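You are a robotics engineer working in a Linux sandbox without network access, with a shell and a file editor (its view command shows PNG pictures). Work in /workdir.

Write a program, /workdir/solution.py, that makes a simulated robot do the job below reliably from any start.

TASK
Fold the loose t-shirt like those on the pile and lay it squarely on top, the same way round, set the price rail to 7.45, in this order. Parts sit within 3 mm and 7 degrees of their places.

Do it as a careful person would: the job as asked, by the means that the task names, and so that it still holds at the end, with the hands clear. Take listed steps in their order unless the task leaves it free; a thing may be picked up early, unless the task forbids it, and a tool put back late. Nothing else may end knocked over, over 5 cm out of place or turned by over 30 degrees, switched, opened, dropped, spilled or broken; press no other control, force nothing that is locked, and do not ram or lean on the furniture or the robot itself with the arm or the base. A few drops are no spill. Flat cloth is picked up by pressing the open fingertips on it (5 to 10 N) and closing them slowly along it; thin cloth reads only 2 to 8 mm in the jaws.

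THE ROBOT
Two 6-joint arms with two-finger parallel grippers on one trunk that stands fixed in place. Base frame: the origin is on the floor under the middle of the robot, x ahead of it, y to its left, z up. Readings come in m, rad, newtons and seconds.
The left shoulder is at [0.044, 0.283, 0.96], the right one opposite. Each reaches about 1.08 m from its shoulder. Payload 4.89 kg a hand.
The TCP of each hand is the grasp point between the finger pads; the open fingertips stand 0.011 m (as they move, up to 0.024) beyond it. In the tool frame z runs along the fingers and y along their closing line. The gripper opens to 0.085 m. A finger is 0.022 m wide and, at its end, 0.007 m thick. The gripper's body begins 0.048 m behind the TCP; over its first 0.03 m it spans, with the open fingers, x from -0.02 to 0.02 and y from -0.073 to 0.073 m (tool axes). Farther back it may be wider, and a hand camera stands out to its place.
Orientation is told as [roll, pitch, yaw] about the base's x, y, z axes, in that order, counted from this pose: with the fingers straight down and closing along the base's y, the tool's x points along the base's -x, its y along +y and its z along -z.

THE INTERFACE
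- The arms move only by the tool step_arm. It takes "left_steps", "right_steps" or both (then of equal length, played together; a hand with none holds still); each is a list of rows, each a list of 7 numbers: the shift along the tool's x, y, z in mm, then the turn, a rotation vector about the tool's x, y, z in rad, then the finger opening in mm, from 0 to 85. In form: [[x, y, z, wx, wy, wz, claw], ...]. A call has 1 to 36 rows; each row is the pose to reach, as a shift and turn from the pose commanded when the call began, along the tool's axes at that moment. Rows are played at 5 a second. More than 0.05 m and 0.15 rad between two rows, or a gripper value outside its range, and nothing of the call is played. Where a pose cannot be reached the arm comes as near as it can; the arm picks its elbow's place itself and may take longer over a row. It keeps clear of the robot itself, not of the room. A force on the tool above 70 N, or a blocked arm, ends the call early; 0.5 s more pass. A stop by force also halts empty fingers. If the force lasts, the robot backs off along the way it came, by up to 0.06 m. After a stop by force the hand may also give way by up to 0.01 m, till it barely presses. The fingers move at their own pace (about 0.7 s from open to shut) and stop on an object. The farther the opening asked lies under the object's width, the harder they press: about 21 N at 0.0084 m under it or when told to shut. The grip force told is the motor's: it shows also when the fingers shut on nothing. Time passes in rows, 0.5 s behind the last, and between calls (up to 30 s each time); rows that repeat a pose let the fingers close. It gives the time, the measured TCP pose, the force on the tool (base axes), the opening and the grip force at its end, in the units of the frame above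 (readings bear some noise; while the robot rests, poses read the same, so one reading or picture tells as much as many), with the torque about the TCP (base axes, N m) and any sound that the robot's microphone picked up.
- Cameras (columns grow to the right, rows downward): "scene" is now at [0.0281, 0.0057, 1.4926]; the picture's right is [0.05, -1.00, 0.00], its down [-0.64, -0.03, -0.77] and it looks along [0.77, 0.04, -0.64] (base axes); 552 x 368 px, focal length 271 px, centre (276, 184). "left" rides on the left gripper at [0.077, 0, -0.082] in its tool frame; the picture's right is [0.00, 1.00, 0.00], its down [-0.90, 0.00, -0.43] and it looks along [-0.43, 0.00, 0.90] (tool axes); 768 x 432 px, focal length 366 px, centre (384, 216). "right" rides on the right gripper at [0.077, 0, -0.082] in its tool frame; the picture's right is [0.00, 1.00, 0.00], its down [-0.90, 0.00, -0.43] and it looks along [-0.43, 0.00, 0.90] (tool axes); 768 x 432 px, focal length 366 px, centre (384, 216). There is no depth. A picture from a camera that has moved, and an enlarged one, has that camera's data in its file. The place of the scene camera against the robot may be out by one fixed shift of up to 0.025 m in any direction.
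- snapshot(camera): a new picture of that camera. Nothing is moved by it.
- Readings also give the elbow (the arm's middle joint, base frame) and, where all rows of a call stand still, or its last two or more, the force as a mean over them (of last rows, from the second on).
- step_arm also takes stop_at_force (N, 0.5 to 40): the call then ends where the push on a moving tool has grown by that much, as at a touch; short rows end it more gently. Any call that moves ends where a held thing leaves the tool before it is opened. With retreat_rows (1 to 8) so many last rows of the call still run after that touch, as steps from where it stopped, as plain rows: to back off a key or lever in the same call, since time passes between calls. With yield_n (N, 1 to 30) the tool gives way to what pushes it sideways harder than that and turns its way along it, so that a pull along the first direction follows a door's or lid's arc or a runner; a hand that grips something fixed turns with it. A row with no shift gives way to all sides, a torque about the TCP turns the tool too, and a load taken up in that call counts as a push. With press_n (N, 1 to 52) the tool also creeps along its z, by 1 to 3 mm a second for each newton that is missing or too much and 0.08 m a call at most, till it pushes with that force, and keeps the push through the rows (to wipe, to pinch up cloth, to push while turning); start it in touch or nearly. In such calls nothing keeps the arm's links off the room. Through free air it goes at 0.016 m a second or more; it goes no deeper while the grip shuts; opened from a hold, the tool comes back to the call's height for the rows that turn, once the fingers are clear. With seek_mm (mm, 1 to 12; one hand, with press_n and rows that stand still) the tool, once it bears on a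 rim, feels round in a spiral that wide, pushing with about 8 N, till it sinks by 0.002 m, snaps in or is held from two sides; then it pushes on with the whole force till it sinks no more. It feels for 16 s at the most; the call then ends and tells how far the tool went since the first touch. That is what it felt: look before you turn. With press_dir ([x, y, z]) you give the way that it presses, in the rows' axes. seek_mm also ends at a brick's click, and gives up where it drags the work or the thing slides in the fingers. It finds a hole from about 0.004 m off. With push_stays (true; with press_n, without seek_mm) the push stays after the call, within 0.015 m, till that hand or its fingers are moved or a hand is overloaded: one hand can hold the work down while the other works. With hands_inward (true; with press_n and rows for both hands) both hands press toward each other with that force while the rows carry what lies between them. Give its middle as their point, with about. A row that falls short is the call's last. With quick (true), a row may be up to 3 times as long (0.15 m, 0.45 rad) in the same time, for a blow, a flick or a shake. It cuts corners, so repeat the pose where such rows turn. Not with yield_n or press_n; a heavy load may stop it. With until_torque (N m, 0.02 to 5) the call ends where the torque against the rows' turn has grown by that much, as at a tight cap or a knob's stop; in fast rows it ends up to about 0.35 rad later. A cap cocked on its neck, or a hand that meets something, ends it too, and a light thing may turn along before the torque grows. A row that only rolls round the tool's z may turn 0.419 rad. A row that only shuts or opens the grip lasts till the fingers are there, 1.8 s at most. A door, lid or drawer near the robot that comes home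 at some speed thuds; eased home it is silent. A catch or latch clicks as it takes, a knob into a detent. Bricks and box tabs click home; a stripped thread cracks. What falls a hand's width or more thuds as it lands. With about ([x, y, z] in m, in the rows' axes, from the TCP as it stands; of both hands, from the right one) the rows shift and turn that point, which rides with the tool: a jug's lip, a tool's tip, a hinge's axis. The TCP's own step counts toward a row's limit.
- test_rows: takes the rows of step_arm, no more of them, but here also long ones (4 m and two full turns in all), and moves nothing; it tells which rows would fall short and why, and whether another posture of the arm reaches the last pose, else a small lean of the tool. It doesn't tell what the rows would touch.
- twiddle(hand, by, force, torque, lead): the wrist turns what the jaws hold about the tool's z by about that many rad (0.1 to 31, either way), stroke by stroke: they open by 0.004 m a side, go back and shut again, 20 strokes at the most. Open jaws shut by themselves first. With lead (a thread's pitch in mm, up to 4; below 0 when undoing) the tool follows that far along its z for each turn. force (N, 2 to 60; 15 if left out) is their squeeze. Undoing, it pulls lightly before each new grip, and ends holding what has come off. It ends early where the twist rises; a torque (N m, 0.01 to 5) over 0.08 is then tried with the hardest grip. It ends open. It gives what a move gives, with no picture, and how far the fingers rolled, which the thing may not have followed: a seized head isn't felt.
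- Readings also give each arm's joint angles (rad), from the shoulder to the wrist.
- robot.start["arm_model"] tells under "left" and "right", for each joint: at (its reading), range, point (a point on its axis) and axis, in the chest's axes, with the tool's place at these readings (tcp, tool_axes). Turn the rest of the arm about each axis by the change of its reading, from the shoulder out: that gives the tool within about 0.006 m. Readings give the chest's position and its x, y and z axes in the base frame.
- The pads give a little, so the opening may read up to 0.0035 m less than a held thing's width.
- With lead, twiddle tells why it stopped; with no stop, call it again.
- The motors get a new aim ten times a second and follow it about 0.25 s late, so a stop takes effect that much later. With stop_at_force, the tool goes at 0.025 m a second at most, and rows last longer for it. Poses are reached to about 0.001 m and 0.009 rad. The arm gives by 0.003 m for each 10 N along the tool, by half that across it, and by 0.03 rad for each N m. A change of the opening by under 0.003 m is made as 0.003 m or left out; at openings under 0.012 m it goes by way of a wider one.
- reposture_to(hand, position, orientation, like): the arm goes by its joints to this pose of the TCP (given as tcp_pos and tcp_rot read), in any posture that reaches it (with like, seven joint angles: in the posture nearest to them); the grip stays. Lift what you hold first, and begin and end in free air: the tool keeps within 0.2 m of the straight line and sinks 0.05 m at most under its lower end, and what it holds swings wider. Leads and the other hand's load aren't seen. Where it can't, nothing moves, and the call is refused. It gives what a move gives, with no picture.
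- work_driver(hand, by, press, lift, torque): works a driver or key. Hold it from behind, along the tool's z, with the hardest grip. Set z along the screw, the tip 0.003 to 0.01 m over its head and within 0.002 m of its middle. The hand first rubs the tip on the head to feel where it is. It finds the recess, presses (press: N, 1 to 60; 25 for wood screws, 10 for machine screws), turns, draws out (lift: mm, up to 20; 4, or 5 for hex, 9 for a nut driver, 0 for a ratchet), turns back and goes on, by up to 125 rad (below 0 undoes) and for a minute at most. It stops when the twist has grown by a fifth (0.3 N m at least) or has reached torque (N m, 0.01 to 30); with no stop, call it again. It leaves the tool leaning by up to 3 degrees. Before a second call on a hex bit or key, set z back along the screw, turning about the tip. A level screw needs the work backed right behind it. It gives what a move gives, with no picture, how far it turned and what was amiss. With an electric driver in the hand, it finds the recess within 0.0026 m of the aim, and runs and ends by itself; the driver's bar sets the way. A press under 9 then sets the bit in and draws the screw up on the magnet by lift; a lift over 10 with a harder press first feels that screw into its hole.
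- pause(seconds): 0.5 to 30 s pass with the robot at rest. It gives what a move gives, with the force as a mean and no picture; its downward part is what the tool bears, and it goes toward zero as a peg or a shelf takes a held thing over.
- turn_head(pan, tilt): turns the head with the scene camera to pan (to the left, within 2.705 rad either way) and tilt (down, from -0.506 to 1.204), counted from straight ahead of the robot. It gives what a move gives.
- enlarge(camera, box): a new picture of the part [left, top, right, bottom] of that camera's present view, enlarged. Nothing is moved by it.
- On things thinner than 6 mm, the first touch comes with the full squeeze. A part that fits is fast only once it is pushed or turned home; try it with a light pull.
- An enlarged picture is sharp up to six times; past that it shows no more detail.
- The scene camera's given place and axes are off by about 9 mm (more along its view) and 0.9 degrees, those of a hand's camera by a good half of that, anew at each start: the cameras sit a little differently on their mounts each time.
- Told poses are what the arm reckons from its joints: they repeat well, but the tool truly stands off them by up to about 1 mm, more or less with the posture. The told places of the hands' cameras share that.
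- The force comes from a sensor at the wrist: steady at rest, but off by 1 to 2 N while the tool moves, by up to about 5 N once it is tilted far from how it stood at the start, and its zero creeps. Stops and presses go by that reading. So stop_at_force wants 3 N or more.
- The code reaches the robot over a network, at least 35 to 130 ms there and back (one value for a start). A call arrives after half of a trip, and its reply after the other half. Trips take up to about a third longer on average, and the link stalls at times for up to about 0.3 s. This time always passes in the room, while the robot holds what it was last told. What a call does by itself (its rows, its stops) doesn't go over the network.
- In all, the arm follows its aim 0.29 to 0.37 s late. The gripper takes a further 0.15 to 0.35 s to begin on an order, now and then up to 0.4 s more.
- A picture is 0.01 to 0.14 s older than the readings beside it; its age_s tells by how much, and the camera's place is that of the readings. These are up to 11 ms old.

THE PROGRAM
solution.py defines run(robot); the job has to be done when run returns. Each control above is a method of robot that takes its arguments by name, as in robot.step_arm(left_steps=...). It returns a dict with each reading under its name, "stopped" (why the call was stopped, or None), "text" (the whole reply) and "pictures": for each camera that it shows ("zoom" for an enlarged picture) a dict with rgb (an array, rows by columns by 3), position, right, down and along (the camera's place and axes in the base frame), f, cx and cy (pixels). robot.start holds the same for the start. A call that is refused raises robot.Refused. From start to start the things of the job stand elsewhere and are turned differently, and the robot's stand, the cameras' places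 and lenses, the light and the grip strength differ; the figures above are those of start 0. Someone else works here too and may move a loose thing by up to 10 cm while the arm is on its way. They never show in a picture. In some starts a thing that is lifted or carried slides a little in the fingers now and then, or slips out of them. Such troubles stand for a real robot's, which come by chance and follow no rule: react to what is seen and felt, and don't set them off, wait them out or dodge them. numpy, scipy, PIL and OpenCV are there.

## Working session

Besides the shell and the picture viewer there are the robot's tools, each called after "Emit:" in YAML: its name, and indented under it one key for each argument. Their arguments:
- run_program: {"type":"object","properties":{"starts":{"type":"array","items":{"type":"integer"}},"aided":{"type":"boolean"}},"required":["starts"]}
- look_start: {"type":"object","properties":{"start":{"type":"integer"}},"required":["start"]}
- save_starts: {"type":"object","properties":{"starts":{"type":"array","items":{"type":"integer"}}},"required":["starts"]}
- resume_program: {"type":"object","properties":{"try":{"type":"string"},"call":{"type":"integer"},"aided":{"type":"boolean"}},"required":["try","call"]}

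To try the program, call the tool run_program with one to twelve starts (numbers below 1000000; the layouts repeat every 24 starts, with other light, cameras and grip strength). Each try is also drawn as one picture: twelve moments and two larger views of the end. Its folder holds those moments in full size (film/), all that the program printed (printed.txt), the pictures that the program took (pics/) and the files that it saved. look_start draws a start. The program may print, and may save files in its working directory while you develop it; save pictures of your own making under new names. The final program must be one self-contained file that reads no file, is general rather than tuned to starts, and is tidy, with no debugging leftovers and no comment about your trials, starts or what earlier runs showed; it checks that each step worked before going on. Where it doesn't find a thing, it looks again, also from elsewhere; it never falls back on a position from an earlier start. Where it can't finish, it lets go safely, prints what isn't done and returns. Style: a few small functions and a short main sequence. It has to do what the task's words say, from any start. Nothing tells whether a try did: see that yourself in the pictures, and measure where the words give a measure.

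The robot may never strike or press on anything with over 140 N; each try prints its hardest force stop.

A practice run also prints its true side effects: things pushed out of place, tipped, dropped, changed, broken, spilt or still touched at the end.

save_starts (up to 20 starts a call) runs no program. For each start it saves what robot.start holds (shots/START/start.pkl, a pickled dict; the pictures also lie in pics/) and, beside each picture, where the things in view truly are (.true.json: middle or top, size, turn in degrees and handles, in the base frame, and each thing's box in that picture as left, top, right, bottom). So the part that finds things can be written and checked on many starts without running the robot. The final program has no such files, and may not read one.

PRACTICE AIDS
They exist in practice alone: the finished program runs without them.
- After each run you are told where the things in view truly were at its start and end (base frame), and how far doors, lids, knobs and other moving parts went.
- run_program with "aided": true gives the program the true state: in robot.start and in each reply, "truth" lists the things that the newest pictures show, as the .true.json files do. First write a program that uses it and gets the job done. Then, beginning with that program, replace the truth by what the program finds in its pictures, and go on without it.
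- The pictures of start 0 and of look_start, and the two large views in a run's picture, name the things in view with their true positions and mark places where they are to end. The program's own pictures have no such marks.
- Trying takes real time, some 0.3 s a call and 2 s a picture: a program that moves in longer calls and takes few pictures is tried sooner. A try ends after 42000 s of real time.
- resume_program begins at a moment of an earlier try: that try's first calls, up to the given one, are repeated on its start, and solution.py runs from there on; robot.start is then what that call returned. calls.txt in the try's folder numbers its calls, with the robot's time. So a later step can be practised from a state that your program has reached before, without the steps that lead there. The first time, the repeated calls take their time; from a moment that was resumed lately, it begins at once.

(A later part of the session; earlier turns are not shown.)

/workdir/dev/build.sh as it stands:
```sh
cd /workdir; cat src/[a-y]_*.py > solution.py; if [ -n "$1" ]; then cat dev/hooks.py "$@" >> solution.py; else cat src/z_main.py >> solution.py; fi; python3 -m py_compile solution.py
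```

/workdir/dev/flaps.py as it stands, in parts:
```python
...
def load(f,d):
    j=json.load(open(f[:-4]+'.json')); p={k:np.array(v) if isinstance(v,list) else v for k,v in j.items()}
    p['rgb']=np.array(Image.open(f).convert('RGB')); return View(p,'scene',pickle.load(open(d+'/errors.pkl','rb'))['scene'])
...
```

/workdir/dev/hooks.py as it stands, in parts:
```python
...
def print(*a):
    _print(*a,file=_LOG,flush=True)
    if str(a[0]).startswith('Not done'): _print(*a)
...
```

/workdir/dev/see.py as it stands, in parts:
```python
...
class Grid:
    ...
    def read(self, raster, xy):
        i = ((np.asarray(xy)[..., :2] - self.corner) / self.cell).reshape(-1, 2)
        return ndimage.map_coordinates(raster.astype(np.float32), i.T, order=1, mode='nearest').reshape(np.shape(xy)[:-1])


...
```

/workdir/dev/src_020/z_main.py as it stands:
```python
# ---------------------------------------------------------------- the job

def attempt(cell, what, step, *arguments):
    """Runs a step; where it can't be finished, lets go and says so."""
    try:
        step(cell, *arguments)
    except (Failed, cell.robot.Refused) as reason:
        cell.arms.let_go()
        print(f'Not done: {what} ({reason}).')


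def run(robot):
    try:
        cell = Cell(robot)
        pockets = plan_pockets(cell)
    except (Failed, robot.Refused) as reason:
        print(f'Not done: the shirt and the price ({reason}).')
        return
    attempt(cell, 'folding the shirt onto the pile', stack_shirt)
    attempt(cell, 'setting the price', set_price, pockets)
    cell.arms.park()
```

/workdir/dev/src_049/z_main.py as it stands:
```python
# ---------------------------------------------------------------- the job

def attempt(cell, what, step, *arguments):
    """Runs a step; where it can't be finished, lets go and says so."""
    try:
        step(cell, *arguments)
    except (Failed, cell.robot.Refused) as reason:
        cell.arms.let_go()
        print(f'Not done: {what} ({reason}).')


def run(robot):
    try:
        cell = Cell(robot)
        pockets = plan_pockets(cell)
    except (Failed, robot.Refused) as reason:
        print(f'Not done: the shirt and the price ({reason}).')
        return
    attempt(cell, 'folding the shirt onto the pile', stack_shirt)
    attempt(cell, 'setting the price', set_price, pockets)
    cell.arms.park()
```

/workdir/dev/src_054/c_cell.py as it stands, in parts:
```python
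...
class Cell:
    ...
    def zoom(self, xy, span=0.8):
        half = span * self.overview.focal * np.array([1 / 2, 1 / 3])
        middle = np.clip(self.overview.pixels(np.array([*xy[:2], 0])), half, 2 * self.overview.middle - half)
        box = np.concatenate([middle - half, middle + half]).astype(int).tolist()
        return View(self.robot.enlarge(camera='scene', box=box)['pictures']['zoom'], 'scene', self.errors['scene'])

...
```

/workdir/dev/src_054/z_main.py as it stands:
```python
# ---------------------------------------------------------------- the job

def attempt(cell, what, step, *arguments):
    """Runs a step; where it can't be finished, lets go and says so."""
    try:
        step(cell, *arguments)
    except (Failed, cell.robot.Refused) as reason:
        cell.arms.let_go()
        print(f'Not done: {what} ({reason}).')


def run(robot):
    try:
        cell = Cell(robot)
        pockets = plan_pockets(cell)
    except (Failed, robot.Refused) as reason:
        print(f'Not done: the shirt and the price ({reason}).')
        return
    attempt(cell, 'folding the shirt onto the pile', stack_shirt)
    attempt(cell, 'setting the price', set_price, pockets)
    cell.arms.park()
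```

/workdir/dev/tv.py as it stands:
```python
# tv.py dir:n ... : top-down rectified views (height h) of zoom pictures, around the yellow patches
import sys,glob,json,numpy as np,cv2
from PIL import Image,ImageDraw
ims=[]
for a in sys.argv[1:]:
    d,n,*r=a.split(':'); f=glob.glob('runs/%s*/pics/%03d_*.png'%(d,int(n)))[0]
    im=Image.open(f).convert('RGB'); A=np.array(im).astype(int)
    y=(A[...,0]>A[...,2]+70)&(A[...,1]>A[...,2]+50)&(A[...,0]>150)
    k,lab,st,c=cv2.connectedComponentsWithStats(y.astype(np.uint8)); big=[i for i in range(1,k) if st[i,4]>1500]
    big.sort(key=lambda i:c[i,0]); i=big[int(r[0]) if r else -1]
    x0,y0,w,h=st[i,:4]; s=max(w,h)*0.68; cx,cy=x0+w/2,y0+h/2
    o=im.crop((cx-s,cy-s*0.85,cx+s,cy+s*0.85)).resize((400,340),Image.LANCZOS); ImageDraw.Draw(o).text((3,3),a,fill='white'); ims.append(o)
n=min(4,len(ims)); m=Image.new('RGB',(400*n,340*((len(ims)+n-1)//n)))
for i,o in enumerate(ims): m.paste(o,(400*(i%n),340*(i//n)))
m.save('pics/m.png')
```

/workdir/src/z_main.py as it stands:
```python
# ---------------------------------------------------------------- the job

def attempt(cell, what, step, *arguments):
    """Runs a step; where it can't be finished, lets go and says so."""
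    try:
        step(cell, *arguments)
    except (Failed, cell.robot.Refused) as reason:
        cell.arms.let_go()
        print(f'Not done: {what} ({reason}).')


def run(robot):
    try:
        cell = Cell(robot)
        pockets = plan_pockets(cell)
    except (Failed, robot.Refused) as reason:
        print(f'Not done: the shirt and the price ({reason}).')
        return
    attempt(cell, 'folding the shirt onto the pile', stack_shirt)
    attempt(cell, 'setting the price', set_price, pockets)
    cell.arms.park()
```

```bash
cd /workdir; for d in $(ls -d runs/059*); do echo == $d; grep -v "^find_pile\|^home_in\|set_down" $d/log.txt; done
```

```text
== runs/059_start1011
[]
      true corners [[-7, 198], [-124, 689], [-441, 525], [-364, 201]] own [[-364, 201], [-441, 525], [-124, 689], [-7, 198]] neck [21, 463] z 0.002 top 0.008
   pitch 16 sank 11.1 [3.0, -3.4, 9.8] 8
4 10 0.015 []
      true corners [[77, 164], [113, 667], [-240, 605], [-263, 273]] own [[-263, 273], [-240, 605], [113, 667], [77, 164]] neck [183, 408] z 0.002 top 0.008
   pitch 17 sank 9.7 [-2.4, 2.1, 4.3] 7
4 10 0.015 []
      true corners [[21, 189], [-37, 690], [-372, 564], [-333, 233]] own [[-333, 233], [-372, 564], [-37, 690], [21, 189]] neck [80, 449] z 0.002 top 0.008
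   pitch 16 sank 11.0 [2.1, -3.3, 11.4] 13
10 10 0.015 []
      true corners [[99, 153], [176, 652], [-180, 619], [-231, 289]] own [[-231, 289], [-180, 619], [176, 652], [99, 153]] neck [224, 388] z 0.002 top 0.008
   pitch 18 sank 9.8 [-3.2, 1.6, 5.3] 13
10 10 0.015 []
      true corners [[2, 194], [-99, 689], [-422, 535], [-355, 208]] own [[-355, 208], [-422, 535], [-99, 689], [2, 194]] neck [38, 458] z 0.002 top 0.008
   pitch 17 sank 12.9 [7.4, -4.5, 21.6] 14
  NOT ARRIVED t=251  {} right want [ 0.958 -0.065  0.12 ] got [ 0.954 -0.062  0.105]
10 20 0.015 []
      true corners [[95, 153], [172, 652], [-184, 619], [-235, 289]] own [[-235, 289], [-184, 619], [172, 652], [95, 153]] neck [221, 388] z 0.002 top 0.008
   pitch 18 sank 11.9 [-7.4, 4.1, 14.2] 13
10 20 0.015 []
      true corners [[1, 191], [-98, 686], [-422, 533], [-356, 206]] own [[-356, 206], [-422, 533], [-98, 686], [1, 191]] neck [38, 455] z 0.002 top 0.008
   pitch 18 sank 11.8 [5.0, -1.7, 12.1] 17
10 10 0.008 []
      true corners [[101, 150], [185, 647], [-172, 619], [-227, 290]] own [[-227, 290], [-172, 619], [185, 647], [101, 150]] neck [230, 383] z 0.002 top 0.008
   pitch 18 sank 10.3 [-4.3, 1.2, 5.4] 16
10 10 0.008 []
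      true corners [[4, 194], [-93, 689], [-417, 537], [-352, 210]] own [[-352, 210], [-417, 537], [-93, 689], [4, 194]] neck [42, 457] z 0.002 top 0.008
   pitch 16 sank 9.8 [2.7, -1.6, 5.3] 14
10 5 0.015 []
      true corners [[82, 162], [124, 665], [-229, 608], [-257, 276]] own [[-257, 276], [-229, 608], [124, 665], [82, 162]] neck [191, 406] z 0.002 top 0.008
   pitch 18 sank 7.4 [-1.8, 0.1, 1.5] 13
10 5 0.015 []
== runs/059_start2018
[]
      true corners [[-369, 235], [-19, 166], [-44, 670], [-386, 568]] own [[-369, 235], [-386, 568], [-44, 670], [-19, 166]] neck [56, 422] z 0.002 top 0.008
   pitch 15 sank 11.1 [1.3, -5.3, 9.5] 16
4 10 0.015 []
      true corners [[-301, 122], [72, 94], [44, 541], [-302, 455]] own [[-301, 122], [-302, 455], [44, 541], [24, 79]] neck [133, 289] z 0.002 top 0.019
   pitch 15 sank 11.0 [-1.7, 3.9, 8.5] 14
4 10 0.015 []
      true corners [[-323, 294], [28, 194], [79, 659], [-276, 624]] own [[-323, 294], [-276, 624], [79, 659], [-2, 185]] neck [130, 397] z 0.002 top 0.016
   pitch 17 sank 11.8 [2.4, -5.6, 12.6] 21
10 10 0.015 []
      true corners [[-300, 105], [75, 105], [29, 537], [-314, 438]] own [[-300, 105], [-314, 438], [29, 537], [15, 88]] neck [127, 288] z 0.002 top 0.022
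   pitch 15 sank 11.4 [-1.6, 5.2, 10.3] 20
10 10 0.015 []
      true corners [[-328, 271], [39, 206], [58, 652], [-296, 602]] own [[-328, 271], [-296, 602], [58, 652], [-12, 185]] neck [120, 392] z 0.002 top 0.019
   pitch 16 sank 12.9 [7.6, -9.6, 22.8] 21
  NOT ARRIVED t=228  {} right want [ 0.957 -0.073  0.12 ] got [ 0.954 -0.069  0.105]
10 20 0.015 []
      true corners [[-302, 107], [71, 106], [27, 538], [-316, 439]] own [[-302, 107], [-316, 439], [27, 538], [8, 87]] neck [125, 289] z 0.002 top 0.022
   pitch 15 sank 12.1 [-3.7, 8.6, 19.2] 20
10 20 0.015 []
      true corners [[-340, 258], [27, 206], [32, 652], [-319, 590]] own [[-340, 258], [-319, 590], [32, 652], [-25, 189]] neck [103, 394] z 0.002 top 0.019
   pitch 16 sank 12.0 [2.4, -6.2, 11.9] 29
10 10 0.008 []
      true corners [[-297, 106], [77, 103], [35, 536], [-309, 439]] own [[-297, 106], [-309, 439], [35, 536], [12, 86]] neck [131, 286] z 0.002 top 0.023
   pitch 15 sank 11.3 [-1.1, 3.8, 9.0] 29
10 10 0.008 []
      true corners [[-337, 262], [29, 208], [37, 654], [-315, 594]] own [[-337, 262], [-315, 594], [37, 654], [-24, 192]] neck [107, 396] z 0.002 top 0.020
   pitch 16 sank 10.7 [1.6, -2.4, 5.5] 21
10 5 0.015 []
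      true corners [[-299, 110], [77, 106], [33, 540], [-311, 443]] own [[-299, 110], [-311, 443], [33, 540], [12, 85]] neck [129, 290] z 0.002 top 0.021
   pitch 15 sank 9.9 [-0.2, 2.7, 4.0] 20
10 5 0.015 []
== runs/059_start2043
  NOT ARRIVED t=130 stopped in row 5 (left hand): the held thing left the tool; the comman {} left want [ 0.758 -0.002  0.049] got [ 0.757 -0.002  0.049]
  NOT ARRIVED t=172 stopped in row 4 (right hand): the held thing left the tool; the comma {} right want [ 0.794 -0.316  0.027] got [ 0.794 -0.316  0.059]
[]
      true corners [[-6, 196], [-123, 687], [-441, 522], [-363, 198]] own [[-363, 198], [-441, 522], [-123, 687], [-6, 196]] neck [21, 462] z 0.002 top 0.008
   pitch 16 sank 11.0 [2.9, -2.4, 9.4] 8
4 10 0.015 []
      true corners [[89, 156], [152, 657], [-203, 614], [-244, 283]] own [[-244, 283], [-203, 614], [152, 657], [89, 156]] neck [208, 395] z 0.002 top 0.008
   pitch 18 sank 10.0 [-2.7, -0.4, 5.6] 7
4 10 0.015 []
      true corners [[15, 191], [-61, 689], [-391, 552], [-340, 222]] own [[-340, 222], [-391, 552], [-61, 689], [15, 191]] neck [65, 452] z 0.002 top 0.008
   pitch 16 sank 11.1 [3.5, -2.3, 10.7] 13
10 10 0.015 []
      true corners [[100, 150], [182, 648], [-174, 619], [-228, 290]] own [[-228, 290], [-174, 619], [182, 648], [100, 150]] neck [228, 384] z 0.002 top 0.008
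   pitch 18 sank 9.6 [-1.9, 0.6, 4.2] 13
10 10 0.015 []
      true corners [[6, 193], [-91, 688], [-415, 537], [-351, 210]] own [[-351, 210], [-415, 537], [-91, 688], [6, 193]] neck [44, 456] z 0.002 top 0.008
   pitch 16 sank 12.7 [6.9, -4.5, 21.7] 14
  NOT ARRIVED t=251 stopped in row 3 (right hand): the held thing left the tool; the comma {} right want [ 0.955 -0.066  0.12 ] got [ 0.952 -0.063  0.099]
10 20 0.015 []
      true corners [[96, 153], [177, 652], [-180, 622], [-233, 293]] own [[-233, 293], [-180, 622], [177, 652], [96, 153]] neck [223, 388] z 0.002 top 0.008
   pitch 18 sank 11.8 [-2.1, 1.4, 14.3] 13
10 20 0.015 []
      true corners [[1, 189], [-102, 683], [-424, 528], [-355, 201]] own [[-355, 201], [-424, 528], [-102, 683], [1, 189]] neck [37, 454] z 0.002 top 0.008
   pitch 17 sank 11.8 [5.6, -1.5, 11.3] 16
  NOT ARRIVED t=284 stopped in row 3 (right hand): the held thing left the tool; the comma {} right want [ 0.951 -0.065  0.12 ] got [ 0.949 -0.064  0.098]
10 10 0.008 []
      true corners [[97, 152], [176, 651], [-180, 620], [-232, 290]] own [[-232, 290], [-180, 620], [176, 651], [97, 152]] neck [224, 387] z 0.002 top 0.008
   pitch 18 sank 10.1 [-2.4, 0.9, 6.4] 16
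10 10 0.008 []
      true corners [[2, 191], [-100, 686], [-422, 531], [-355, 204]] own [[-355, 204], [-422, 531], [-100, 686], [2, 191]] neck [38, 456] z 0.002 top 0.008
   pitch 17 sank 10.2 [2.5, -1.6, 5.8] 14
10 5 0.015 []
      true corners [[77, 163], [112, 666], [-240, 604], [-263, 271]] own [[-263, 271], [-240, 604], [112, 666], [77, 163]] neck [183, 407] z 0.002 top 0.008
   pitch 17 sank 7.5 [-0.1, 0.3, 1.9] 13
10 5 0.015 []
```

```bash
cd /workdir && cat > /tmp/a.py <<'E'
import sys,glob,json
out=[]
for d in sys.argv[1:]:
    fs=sorted(glob.glob(d+'/pics/*_scene.json'),key=lambda f:int(f.split('/')[-1].split('_')[0]))
    N=[int(f.split('/')[-1].split('_')[0]) for f in fs][-11:]
    out+=['%s:%d'%(d.split('/')[-1],n+1) for n in N]
print(' '.join(out))
E
sed -i 's/n=min(4,len(ims))/n=min(int(__import__("os").environ.get("N",4)),len(ims))/' dev/tv.py; N=11 python3 dev/tv.py $(python3 /tmp/a.py runs/059*) && python3 -c "
from PIL import Image
m=Image.open('pics/m.png'); m.resize((m.width*45//100,m.height*45//100),Image.LANCZOS).save('pics/m.png')"
```

```text
(no output)
```

View /workdir/pics/m.png

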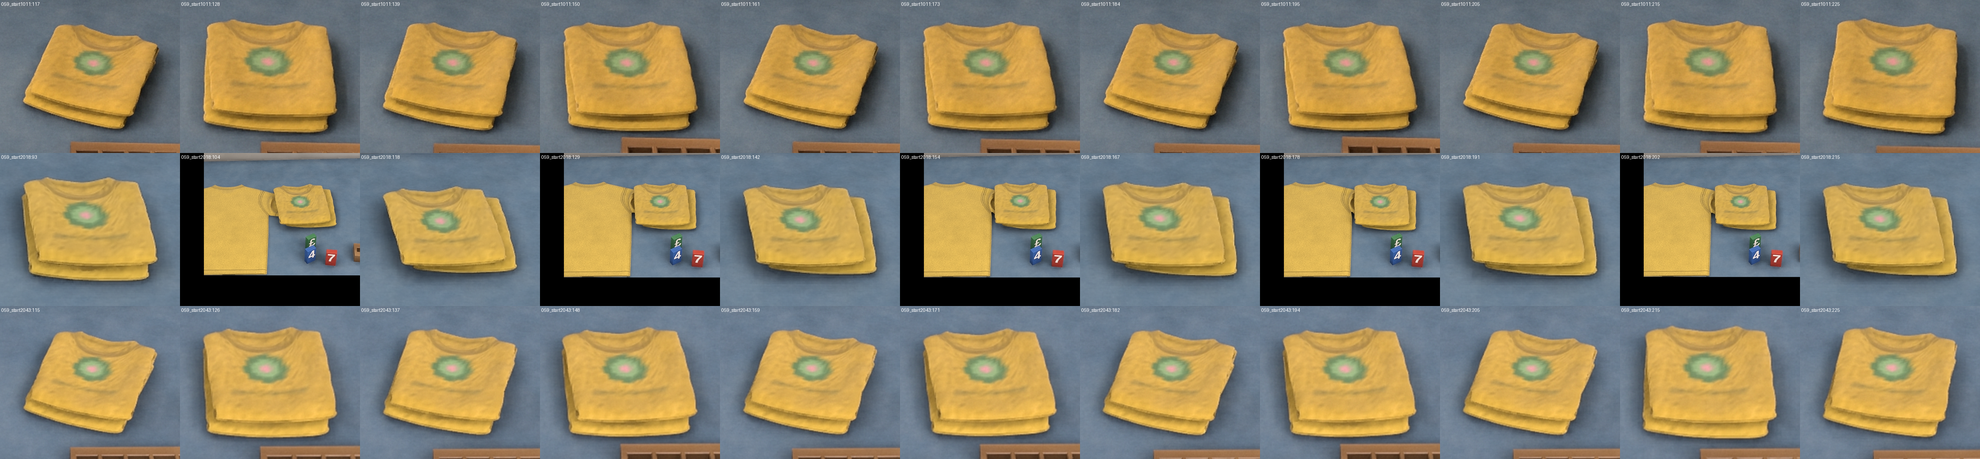

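```bash
cd /workdir && sed -i 's/for wait, force, step in .*/for wait, force, step in [(11, 10, 0.015)]:/' dev/g20.py && bash dev/build.sh dev/g20.py && cat > dev/hs.py <<'E'
import glob,re,ast,sys,numpy as np
R=[]
for f in sorted(sum([glob.glob(p+'/log.txt') for p in sys.argv[1:]],[])):
    T=open(f).read()
    P=re.findall(r'(find_shirt -> (\w+) ([\d.]+)mm \((.*?)\)|LAID).*?\n\s+true corners (.*?) own (.*?) neck (.*?) z',T)
    out=[];strip=None
    for full,kind,mis,pl,c,own,neck in P:
        own=np.array(ast.literal_eval(own)); neck=np.array(ast.literal_eval(neck)); hem=own[:2].mean(0)
        if kind=='strip': strip='strip y%4.0f a%5.1f hemv %3.0f neckv %3.0f|'%(1000*float(pl.split()[1]),float(pl.split()[2]),hem[1],neck[1]); continue
        out.append('%s u%3.0f v%3.0f'%('L' if not kind else 'p',hem[0]-neck[0],hem[1]-neck[1]))
    if out: print(f[5:18],strip,' '.join(out))
E
python3 dev/hs.py 'runs/04[3-9]*' 'runs/05[0-3]*'
```

```text
046_start1056 strip y 149 a  1.8 hemv   8 neckv  -8| p u -8 v  6 p u -6 v  7 p u -6 v  6 p u-11 v  5 L u-38 v  2
046_start1063 strip y 159 a  1.5 hemv   8 neckv  -8| p u -8 v 14 p u -7 v 14
046_start1066 strip y 127 a -0.4 hemv  -3 neckv  -5| p u-30 v 12 p u-28 v 14 p u-28 v 14 L u-62 v 16
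046_start1069 strip y 152 a  2.3 hemv  -2 neckv  -8| p u -4 v -6 p u -4 v -6 p u -3 v -6 L u-28 v 20
046_start1071 strip y 156 a  2.0 hemv   2 neckv  -4| p u-10 v  2 p u -6 v  2 p u 34 v -4 p u 31 v -4 p u 35 v -7 p u 29 v -8 p u 30 v -8 L u-54 v 12
046_start1072 strip y 151 a  2.9 hemv   6 neckv  -6| p u -1 v  3 p u  4 v  2 p u  4 v  2 L u-30 v  9
047_start1056 strip y 145 a  2.6 hemv   0 neckv  -7| p u -9 v  2 p u -8 v  2 p u -8 v  3 p u  5 v-24 L u-40 v 16
047_start1063 strip y 158 a  1.9 hemv   4 neckv -11| p u -2 v 17 p u -2 v 18 L u-32 v -2
047_start1066 strip y 127 a -0.0 hemv  -9 neckv -10| p u-22 v -2 p u-22 v  2 p u-22 v  3 L u-48 v 21
047_start1069 strip y 149 a  1.7 hemv   4 neckv  -8| p u -3 v  8 p u -1 v 10 p u -1 v 10 L u-30 v  6
047_start1071 strip y 153 a  1.7 hemv  -3 neckv  -9| p u-12 v  6 p u -9 v  4 L u-42 v  2
048_start1072 strip y 157 a  2.7 hemv  -1 neckv -11| p u-12 v -6 p u -6 v -3 p u -7 v -3
049_start1072 strip y 158 a  1.0 hemv  -4 neckv -22| p u-11 v-23 p u-10 v-20 p u-10 v-20
053_start1011 strip y 128 a -0.4 hemv -10 neckv  -4| p u -5 v  5 p u -6 v  3 p u -5 v  4 p u -5 v  4 L u-22 v 22
053_start1018 strip y 131 a -1.4 hemv  -8 neckv  -5| p u  0 v -1 p u  2 v  1 p u  2 v  1 L u-26 v 16
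053_start1024 strip y 156 a  2.1 hemv  -4 neckv  -7| p u -6 v -6 p u -6 v -5 p u -6 v -6 p u -6 v -6 L u-30 v 24
053_start1026 strip y 146 a  2.8 hemv   8 neckv  -9| p u -7 v 14 p u -0 v 16 p u -2 v 16 L u-44 v -3
053_start1035 strip y 131 a -1.0 hemv  -8 neckv  -4| p u -1 v  1 p u  2 v  2 p u  1 v  2 L u-34 v 25
053_start1036 strip y 159 a  0.7 hemv -13 neckv  -5| p u -3 v-24 p u -2 v-21 p u -2 v-21 L u-32 v 25
053_start1051 strip y 112 a  1.6 hemv   1 neckv  -6| p u  1 v -1 p u  0 v  0 p u  0 v  0 L u-24 v 10
053_start2002 strip y 127 a -0.1 hemv  -4 neckv  -8| p u -3 v  6 p u -3 v  6 p u -3 v  6 L u-28 v 12
```

Emit:
run_program:
  starts: [2018]
  aided: true

```text
start 2018: the program ran to its end; ended at 187 s after 99 calls; force stops 0; side effects: none; picture: runs/060_start2018/film.png
truly, at the start (base frame, m): yellow t-shirt middle [0.891, 0.198, 0.742], its own corners (two of the hem, then the upper outer ends) [[0.657, 0.035, 0.742], [0.662, 0.368, 0.742], [1.01, 0.448, 0.743], [1.002, -0.057, 0.743]], the middle of its top edge [1.094, 0.194, 0.742], 100% lying open; price rail middle [0.715, -0.324, 0.753], turned -97.0 degrees; green pound tile middle [0.675, -0.054, 0.766], turned -147.0 degrees; red seven tile middle [0.695, -0.152, 0.766], turned 82.0 degrees; black point tile middle [0.653, -0.463, 0.766], turned 44.0 degrees; blue four tile middle [0.631, -0.044, 0.766], turned 72.0 degrees; purple five tile middle [0.649, -0.337, 0.766], turned -95.0 degrees
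truly, at the end (base frame, m): yellow t-shirt middle [0.891, 0.201, 0.743], its own corners (two of the hem, then the upper outer ends) [[0.658, 0.035, 0.742], [0.662, 0.368, 0.742], [1.01, 0.448, 0.742], [0.966, -0.003, 0.743]], the middle of its top edge [1.094, 0.194, 0.742], 100% lying open; price rail middle [0.715, -0.324, 0.753], turned -97.0 degrees; green pound tile middle [0.756, -0.101, 0.766], turned 120.0 degrees; red seven tile middle [0.695, -0.152, 0.766], turned 82.0 degrees; black point tile middle [0.653, -0.463, 0.766], turned 44.0 degrees; blue four tile middle [0.704, -0.096, 0.766], turned -60.0 degrees; purple five tile middle [0.649, -0.337, 0.766], turned -95.0 degrees; blue seed tube middle [0.736, -0.9, 0.769], turned -90.0 degrees
```

```bash
cd /workdir && N=3 python3 dev/tv.py $(python3 /tmp/a.py runs/060* | tr ' ' '\n' | tail -3) ; grep -h -A1 "^LAID" runs/04[6-9]*/log.txt runs/05[0-3]*/log.txt | grep true; grep -h sticks_out runs/04[4-9]*/log.txt runs/05[0-3]*/log.txt | awk '{printf "%.0f ", $3*1000}'
```

```text
      true corners [[-113, -92], [102, -98], [104, 81], [-107, 80]] own [[73, 31], [67, -46], [34, -17], [45, -6]] neck [108, -9] z 0.043 top 0.077
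      true corners [[-107, -97], [111, -100], [113, 83], [-102, 76]] own [[71, 50], [46, -37], [46, -14], [59, -11]] neck [120, -9] z 0.041 top 0.079
      true corners [[-114, -96], [92, -116], [97, 79], [-110, 74]] own [[79, 48], [72, -47], [39, -18], [36, -27]] neck [103, -20] z 0.043 top 0.076
      true corners [[-94, -87], [93, -122], [89, 92], [-107, 77]] own [[69, 66], [40, -37], [81, -69], [43, 9]] neck [108, 2] z 0.043 top 0.081
      true corners [[-116, -94], [96, -107], [98, 71], [-113, 74]] own [[81, 26], [67, -42], [40, -10], [21, -15]] neck [104, -17] z 0.043 top 0.077
      true corners [[-102, -75], [102, -86], [84, 109], [-112, 85]] own [[66, 90], [73, -28], [54, -13], [42, 25]] neck [109, 15] z 0.043 top 0.080
      true corners [[105, -85], [95, 104], [-113, 76], [-107, -82]] own [[78, 56], [73, -27], [38, -6], [53, 26]] neck [108, 17] z 0.043 top 0.078
      true corners [[-106, -84], [102, -101], [107, 90], [-105, 86]] own [[74, 51], [60, -11], [48, 12], [46, -17]] neck [115, -1] z 0.043 top 0.079
      true corners [[-107, -85], [101, -87], [88, 107], [-107, 85]] own [[73, 51], [70, -19], [46, 0], [39, -5]] neck [102, 10] z 0.043 top 0.078
      true corners [[-102, -83], [106, -92], [105, 98], [-112, 73]] own [[77, 67], [70, -49], [50, -5], [42, -20]] neck [115, 7] z 0.043 top 0.078
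      true corners [[-104, -78], [103, -89], [96, 99], [-109, 82]] own [[89, 75], [80, -12], [49, 12], [40, -14]] neck [106, 10] z 0.042 top 0.078
      true corners [[-117, -83], [94, -101], [88, 99], [-107, 86]] own [[83, 60], [74, -28], [35, 14], [38, -18]] neck [104, 0] z 0.043 top 0.079
      true corners [[-103, -79], [99, -97], [92, 99], [-112, 83]] own [[73, 77], [75, -23], [49, 0], [36, -4]] neck [104, 3] z 0.043 top 0.080
      true corners [[-110, -83], [105, -91], [101, 101], [-108, 92]] own [[76, 40], [58, -28], [45, -10], [38, -10]] neck [111, 9] z 0.043 top 0.077
      true corners [[-112, -89], [98, -100], [95, 93], [-105, 78]] own [[73, 63], [69, -21], [43, -9], [44, 10]] neck [105, -4] z 0.043 top 0.077
      true corners [[-106, -80], [107, -80], [91, 107], [-108, 90]] own [[78, 87], [62, -17], [39, -20], [42, 6]] neck [102, 10] z 0.043 top 0.077
      true corners [[-111, -82], [101, -96], [84, 96], [-114, 78]] own [[74, 52], [78, -20], [43, 19], [17, -21]] neck [100, 6] z 0.043 top 0.076
      true corners [[-116, -81], [102, -89], [102, 83], [-104, 82]] own [[85, 40], [73, -31], [41, -4], [29, -31]] neck [107, -8] z 0.043 top 0.075
11 9 7 11 12 8 9 15 14 15 12 12 13 14 14 12 8 7 6 9 10 6 11 7 14 8 4 3 5 7 5 10 8 10 11 9 10 12 4 
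```

View /workdir/pics/m.png

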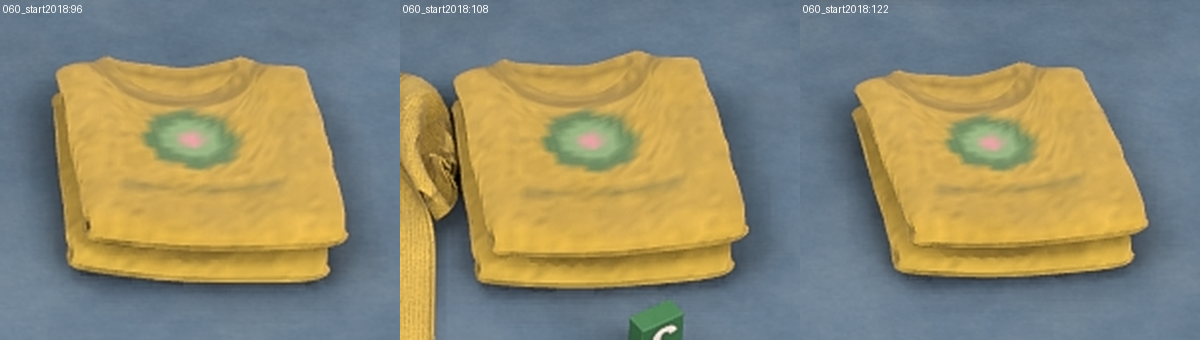

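```bash
cd /workdir && cat > dev/hg.py <<'E'
# hg.py dirs: the hanging packet
import sys,glob,json
from PIL import Image,ImageDraw
ims=[]
for d in sys.argv[1:]:
    fs=sorted(glob.glob(d+'/pics/*zoom.json'),key=lambda f:int(f.split('/')[-1].split('_')[0]))
    F=[json.load(open(f)) for f in fs]; key=[k for k in F[0] if k=='f' or 'focal' in k][0]; base=F[1][key]
    i=[k for k,x in enumerate(F) if 1.28<x[key]/base<1.4]
    if not i: continue
    im=Image.open(fs[i[-1]][:-4]+'png'); w,h=im.size
    o=im.crop((w*0.25,0,w*0.75,h*0.62)).resize((384,318),Image.LANCZOS); ImageDraw.Draw(o).text((3,3),d[5:],fill='red'); ims.append(o)
n=5; m=Image.new('RGB',(384*n,318*((len(ims)+n-1)//n)))
for i,o in enumerate(ims): m.paste(o,(384*(i%n),318*(i//n)))
m.save('pics/m.png')
E
python3 dev/hg.py runs/054_* runs/055_*
```

```text
(no output)
```

View /workdir/pics/m.png

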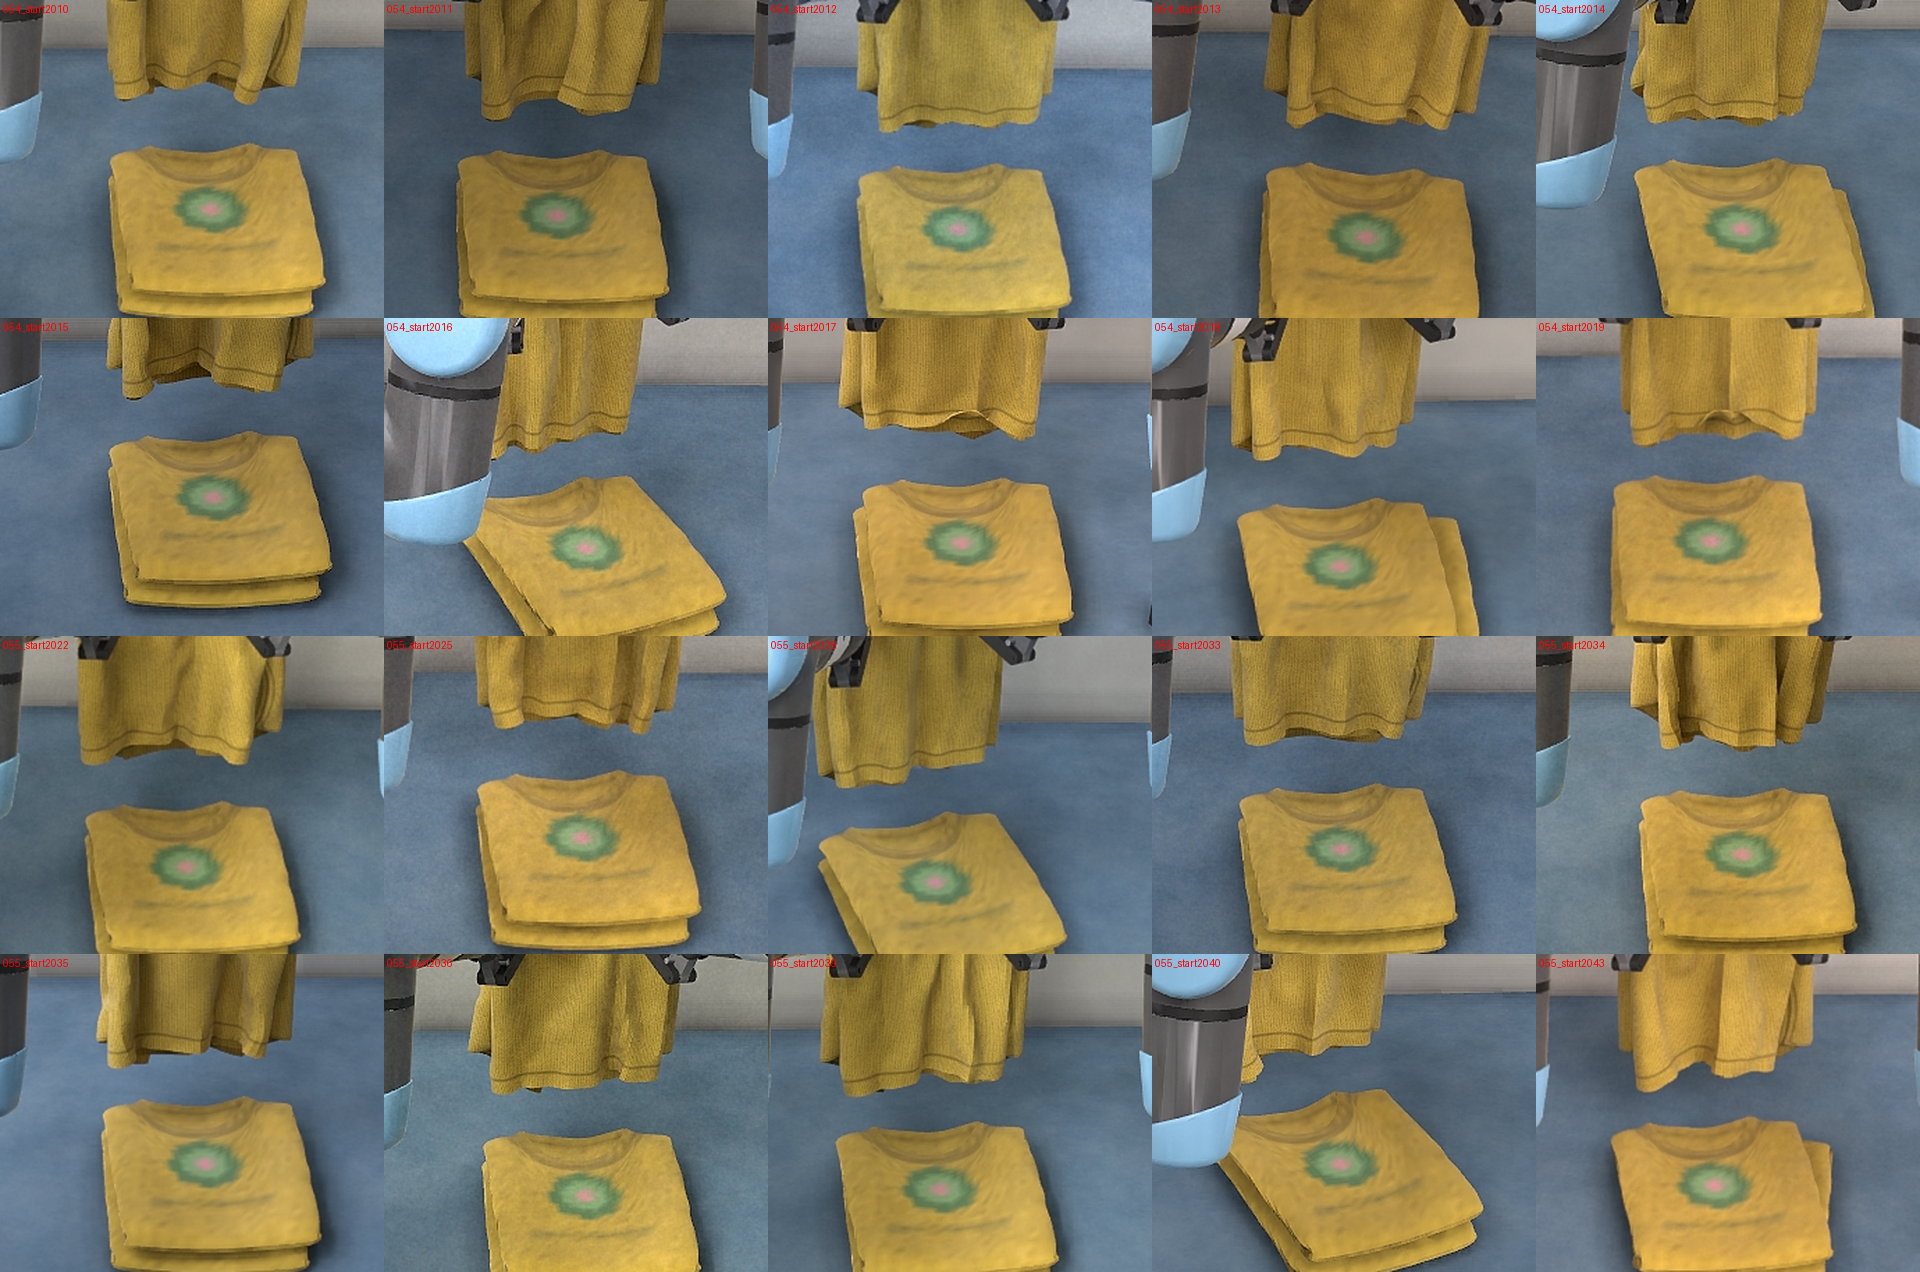

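```bash
cd /workdir && cat > dev/pk.py <<'E'
# pk.py dirs: the packet right after the hem fold, from above (rectified at 12 mm)
import sys,glob,json,numpy as np,cv2,importlib.util
from PIL import Image,ImageDraw
ims=[]
def load(f):
    j=json.load(open(f)); return j,np.array(Image.open(f[:-4]+'png').convert('RGB'))
for d in sys.argv[1:]:
    fs=sorted(glob.glob(d+'/pics/*zoom.json'),key=lambda f:int(f.split('/')[-1].split('_')[0]))
    prev=None
    for f in fs[6:]:
        j,im=load(f)
        g=lambda *k:[np.array(j[x]) for x in j if any(y in x for y in k)][0]
        P,R,D,A=g('position'),g('right'),g('down'),g('along','look','forward'); F=float(g('focal') if 'f' not in j else j['f']); cx,cy=j['cx'],j['cy']
        X,Y=np.meshgrid(np.arange(1.15,0.55,-0.001),np.arange(0.36,-0.04,-0.001),indexing='ij'); Q=np.stack([X,Y,0*X+0.752],-1)-P
        top=cv2.remap(im,(cx+F*(Q@R)/(Q@A)).astype('f4'),(cy+F*(Q@D)/(Q@A)).astype('f4'),cv2.INTER_CUBIC); T=top.astype(int)
        y=(T[...,0]>T[...,2]+60)&(T[...,1]>T[...,2]+40)&(T[...,0]>120)
        k,lab,st,c=cv2.connectedComponentsWithStats(y.astype(np.uint8))
        if k<2: continue
        i=1+st[1:,4].argmax(); x0,y0,w,h,a=st[i]
        if x0>5 and 160<w<225 and 200<h<270 and a>0.8*w*h and prev:
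            o=Image.fromarray(top).crop((x0+w//2-125,y0-15,x0+w//2+125,y0+255)).resize((375,405),Image.LANCZOS); ImageDraw.Draw(o).text((3,3),d[5:]+' '+f.split('/')[-1][:3],fill='white'); ims.append(o); break
        prev=prev or (h>400 and w<260)
n=5; m=Image.new('RGB',(375*n,405*((len(ims)+n-1)//n)))
for i,o in enumerate(ims): m.paste(o,(375*(i%n),405*(i//n)))
m.save('pics/m.png')
E
cat runs/055_start2022/pics/191_zoom.json | head -c 600; python3 dev/pk.py runs/054_* runs/055_*
```

```text
{"position": [0.0277, 0.0001, 1.4917], "right": [0.0009, -1.0, 0.0], "down": [-0.6448, -0.0005, -0.7644], "along": [0.7644, 0.0007, -0.6448], "f": 687.5, "cx": 435.1, "cy": 149.2, "age_s": 0.04}
```

View /workdir/pics/m.png

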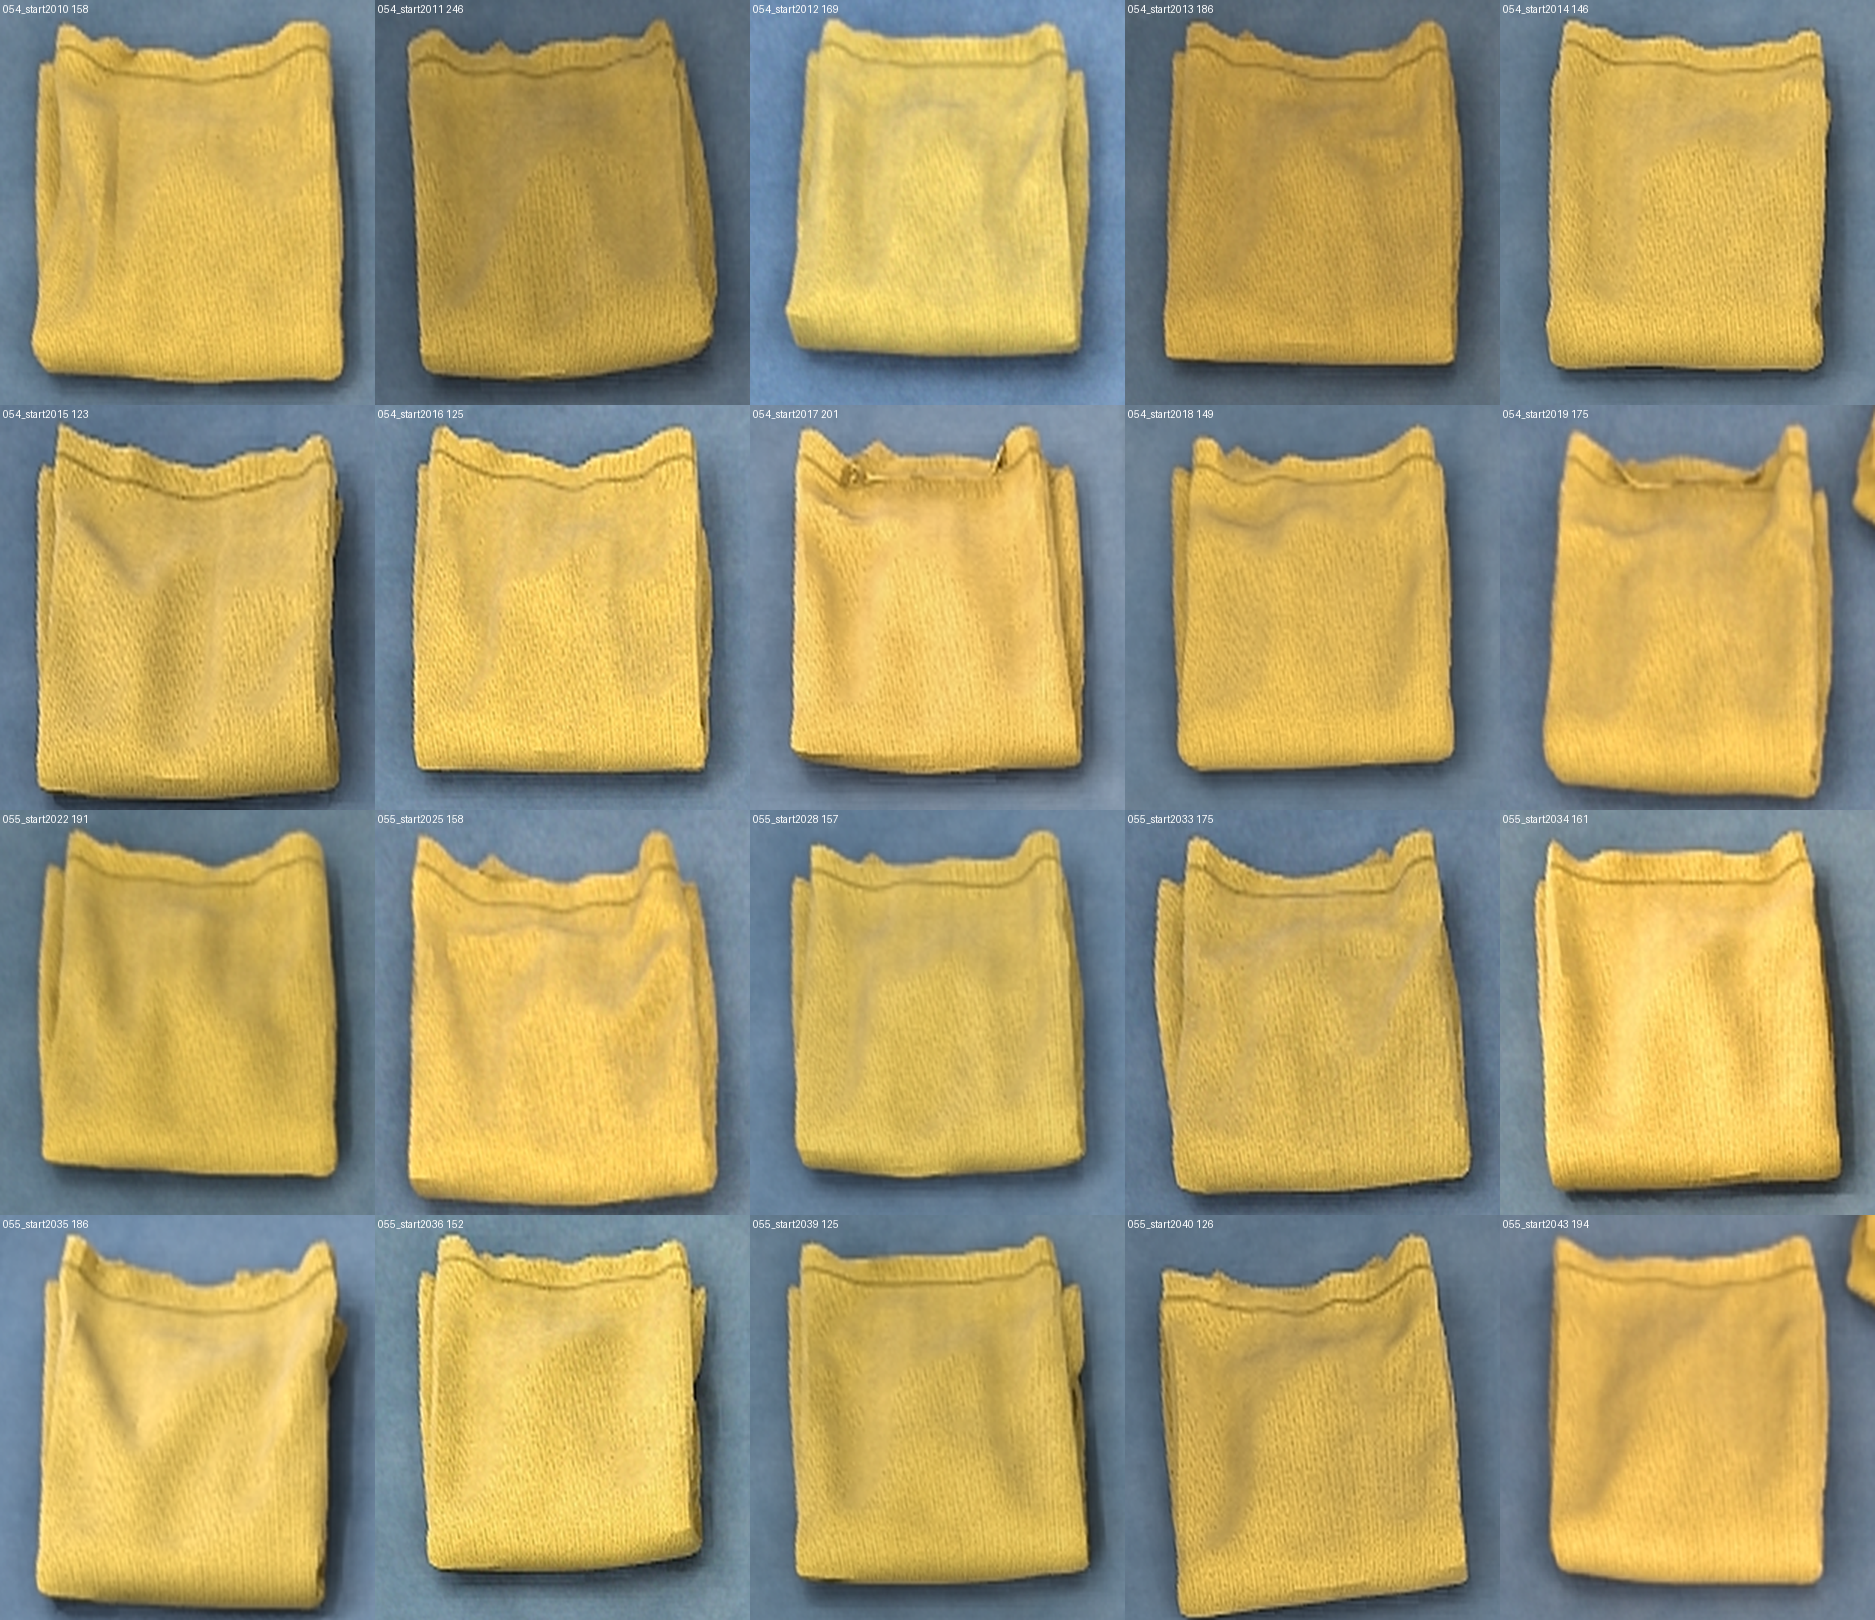

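```bash
cd /workdir && cat > dev/pa.py <<'E'
# pa.py dirs: args for tv.py: the pile right after the laying and at the end of the pushes
import sys,glob,json
out=[]
for d in sys.argv[1:]:
    fs=sorted(glob.glob(d+'/pics/*zoom.json'),key=lambda f:int(f.split('/')[-1].split('_')[0]))
    F=[json.load(open(f))['f'] for f in fs]; base=F[1]; N=[int(f.split('/')[-1].split('_')[0]) for f in fs]
    i=[k for k,x in enumerate(F) if 1.28<x/base<1.4][-1]; j=[k for k,x in enumerate(F) if x/base>1.9 and k>i][0]
    out+=['%s:%d'%(d.split('/')[-1],N[k]) for k in (i+1,j)]
    print(d,'pushes',(j-i-3)//2,file=sys.stderr)
print(' '.join(out))
E
python3 dev/tv.py $(python3 dev/pa.py runs/055_start20{28,33,34,35,36,39,40,25})
```

```text
runs/055_start2028 pushes 2
runs/055_start2033 pushes 2
runs/055_start2034 pushes 3
runs/055_start2035 pushes 3
runs/055_start2036 pushes 2
runs/055_start2039 pushes 1
runs/055_start2040 pushes 1
runs/055_start2025 pushes 1
```

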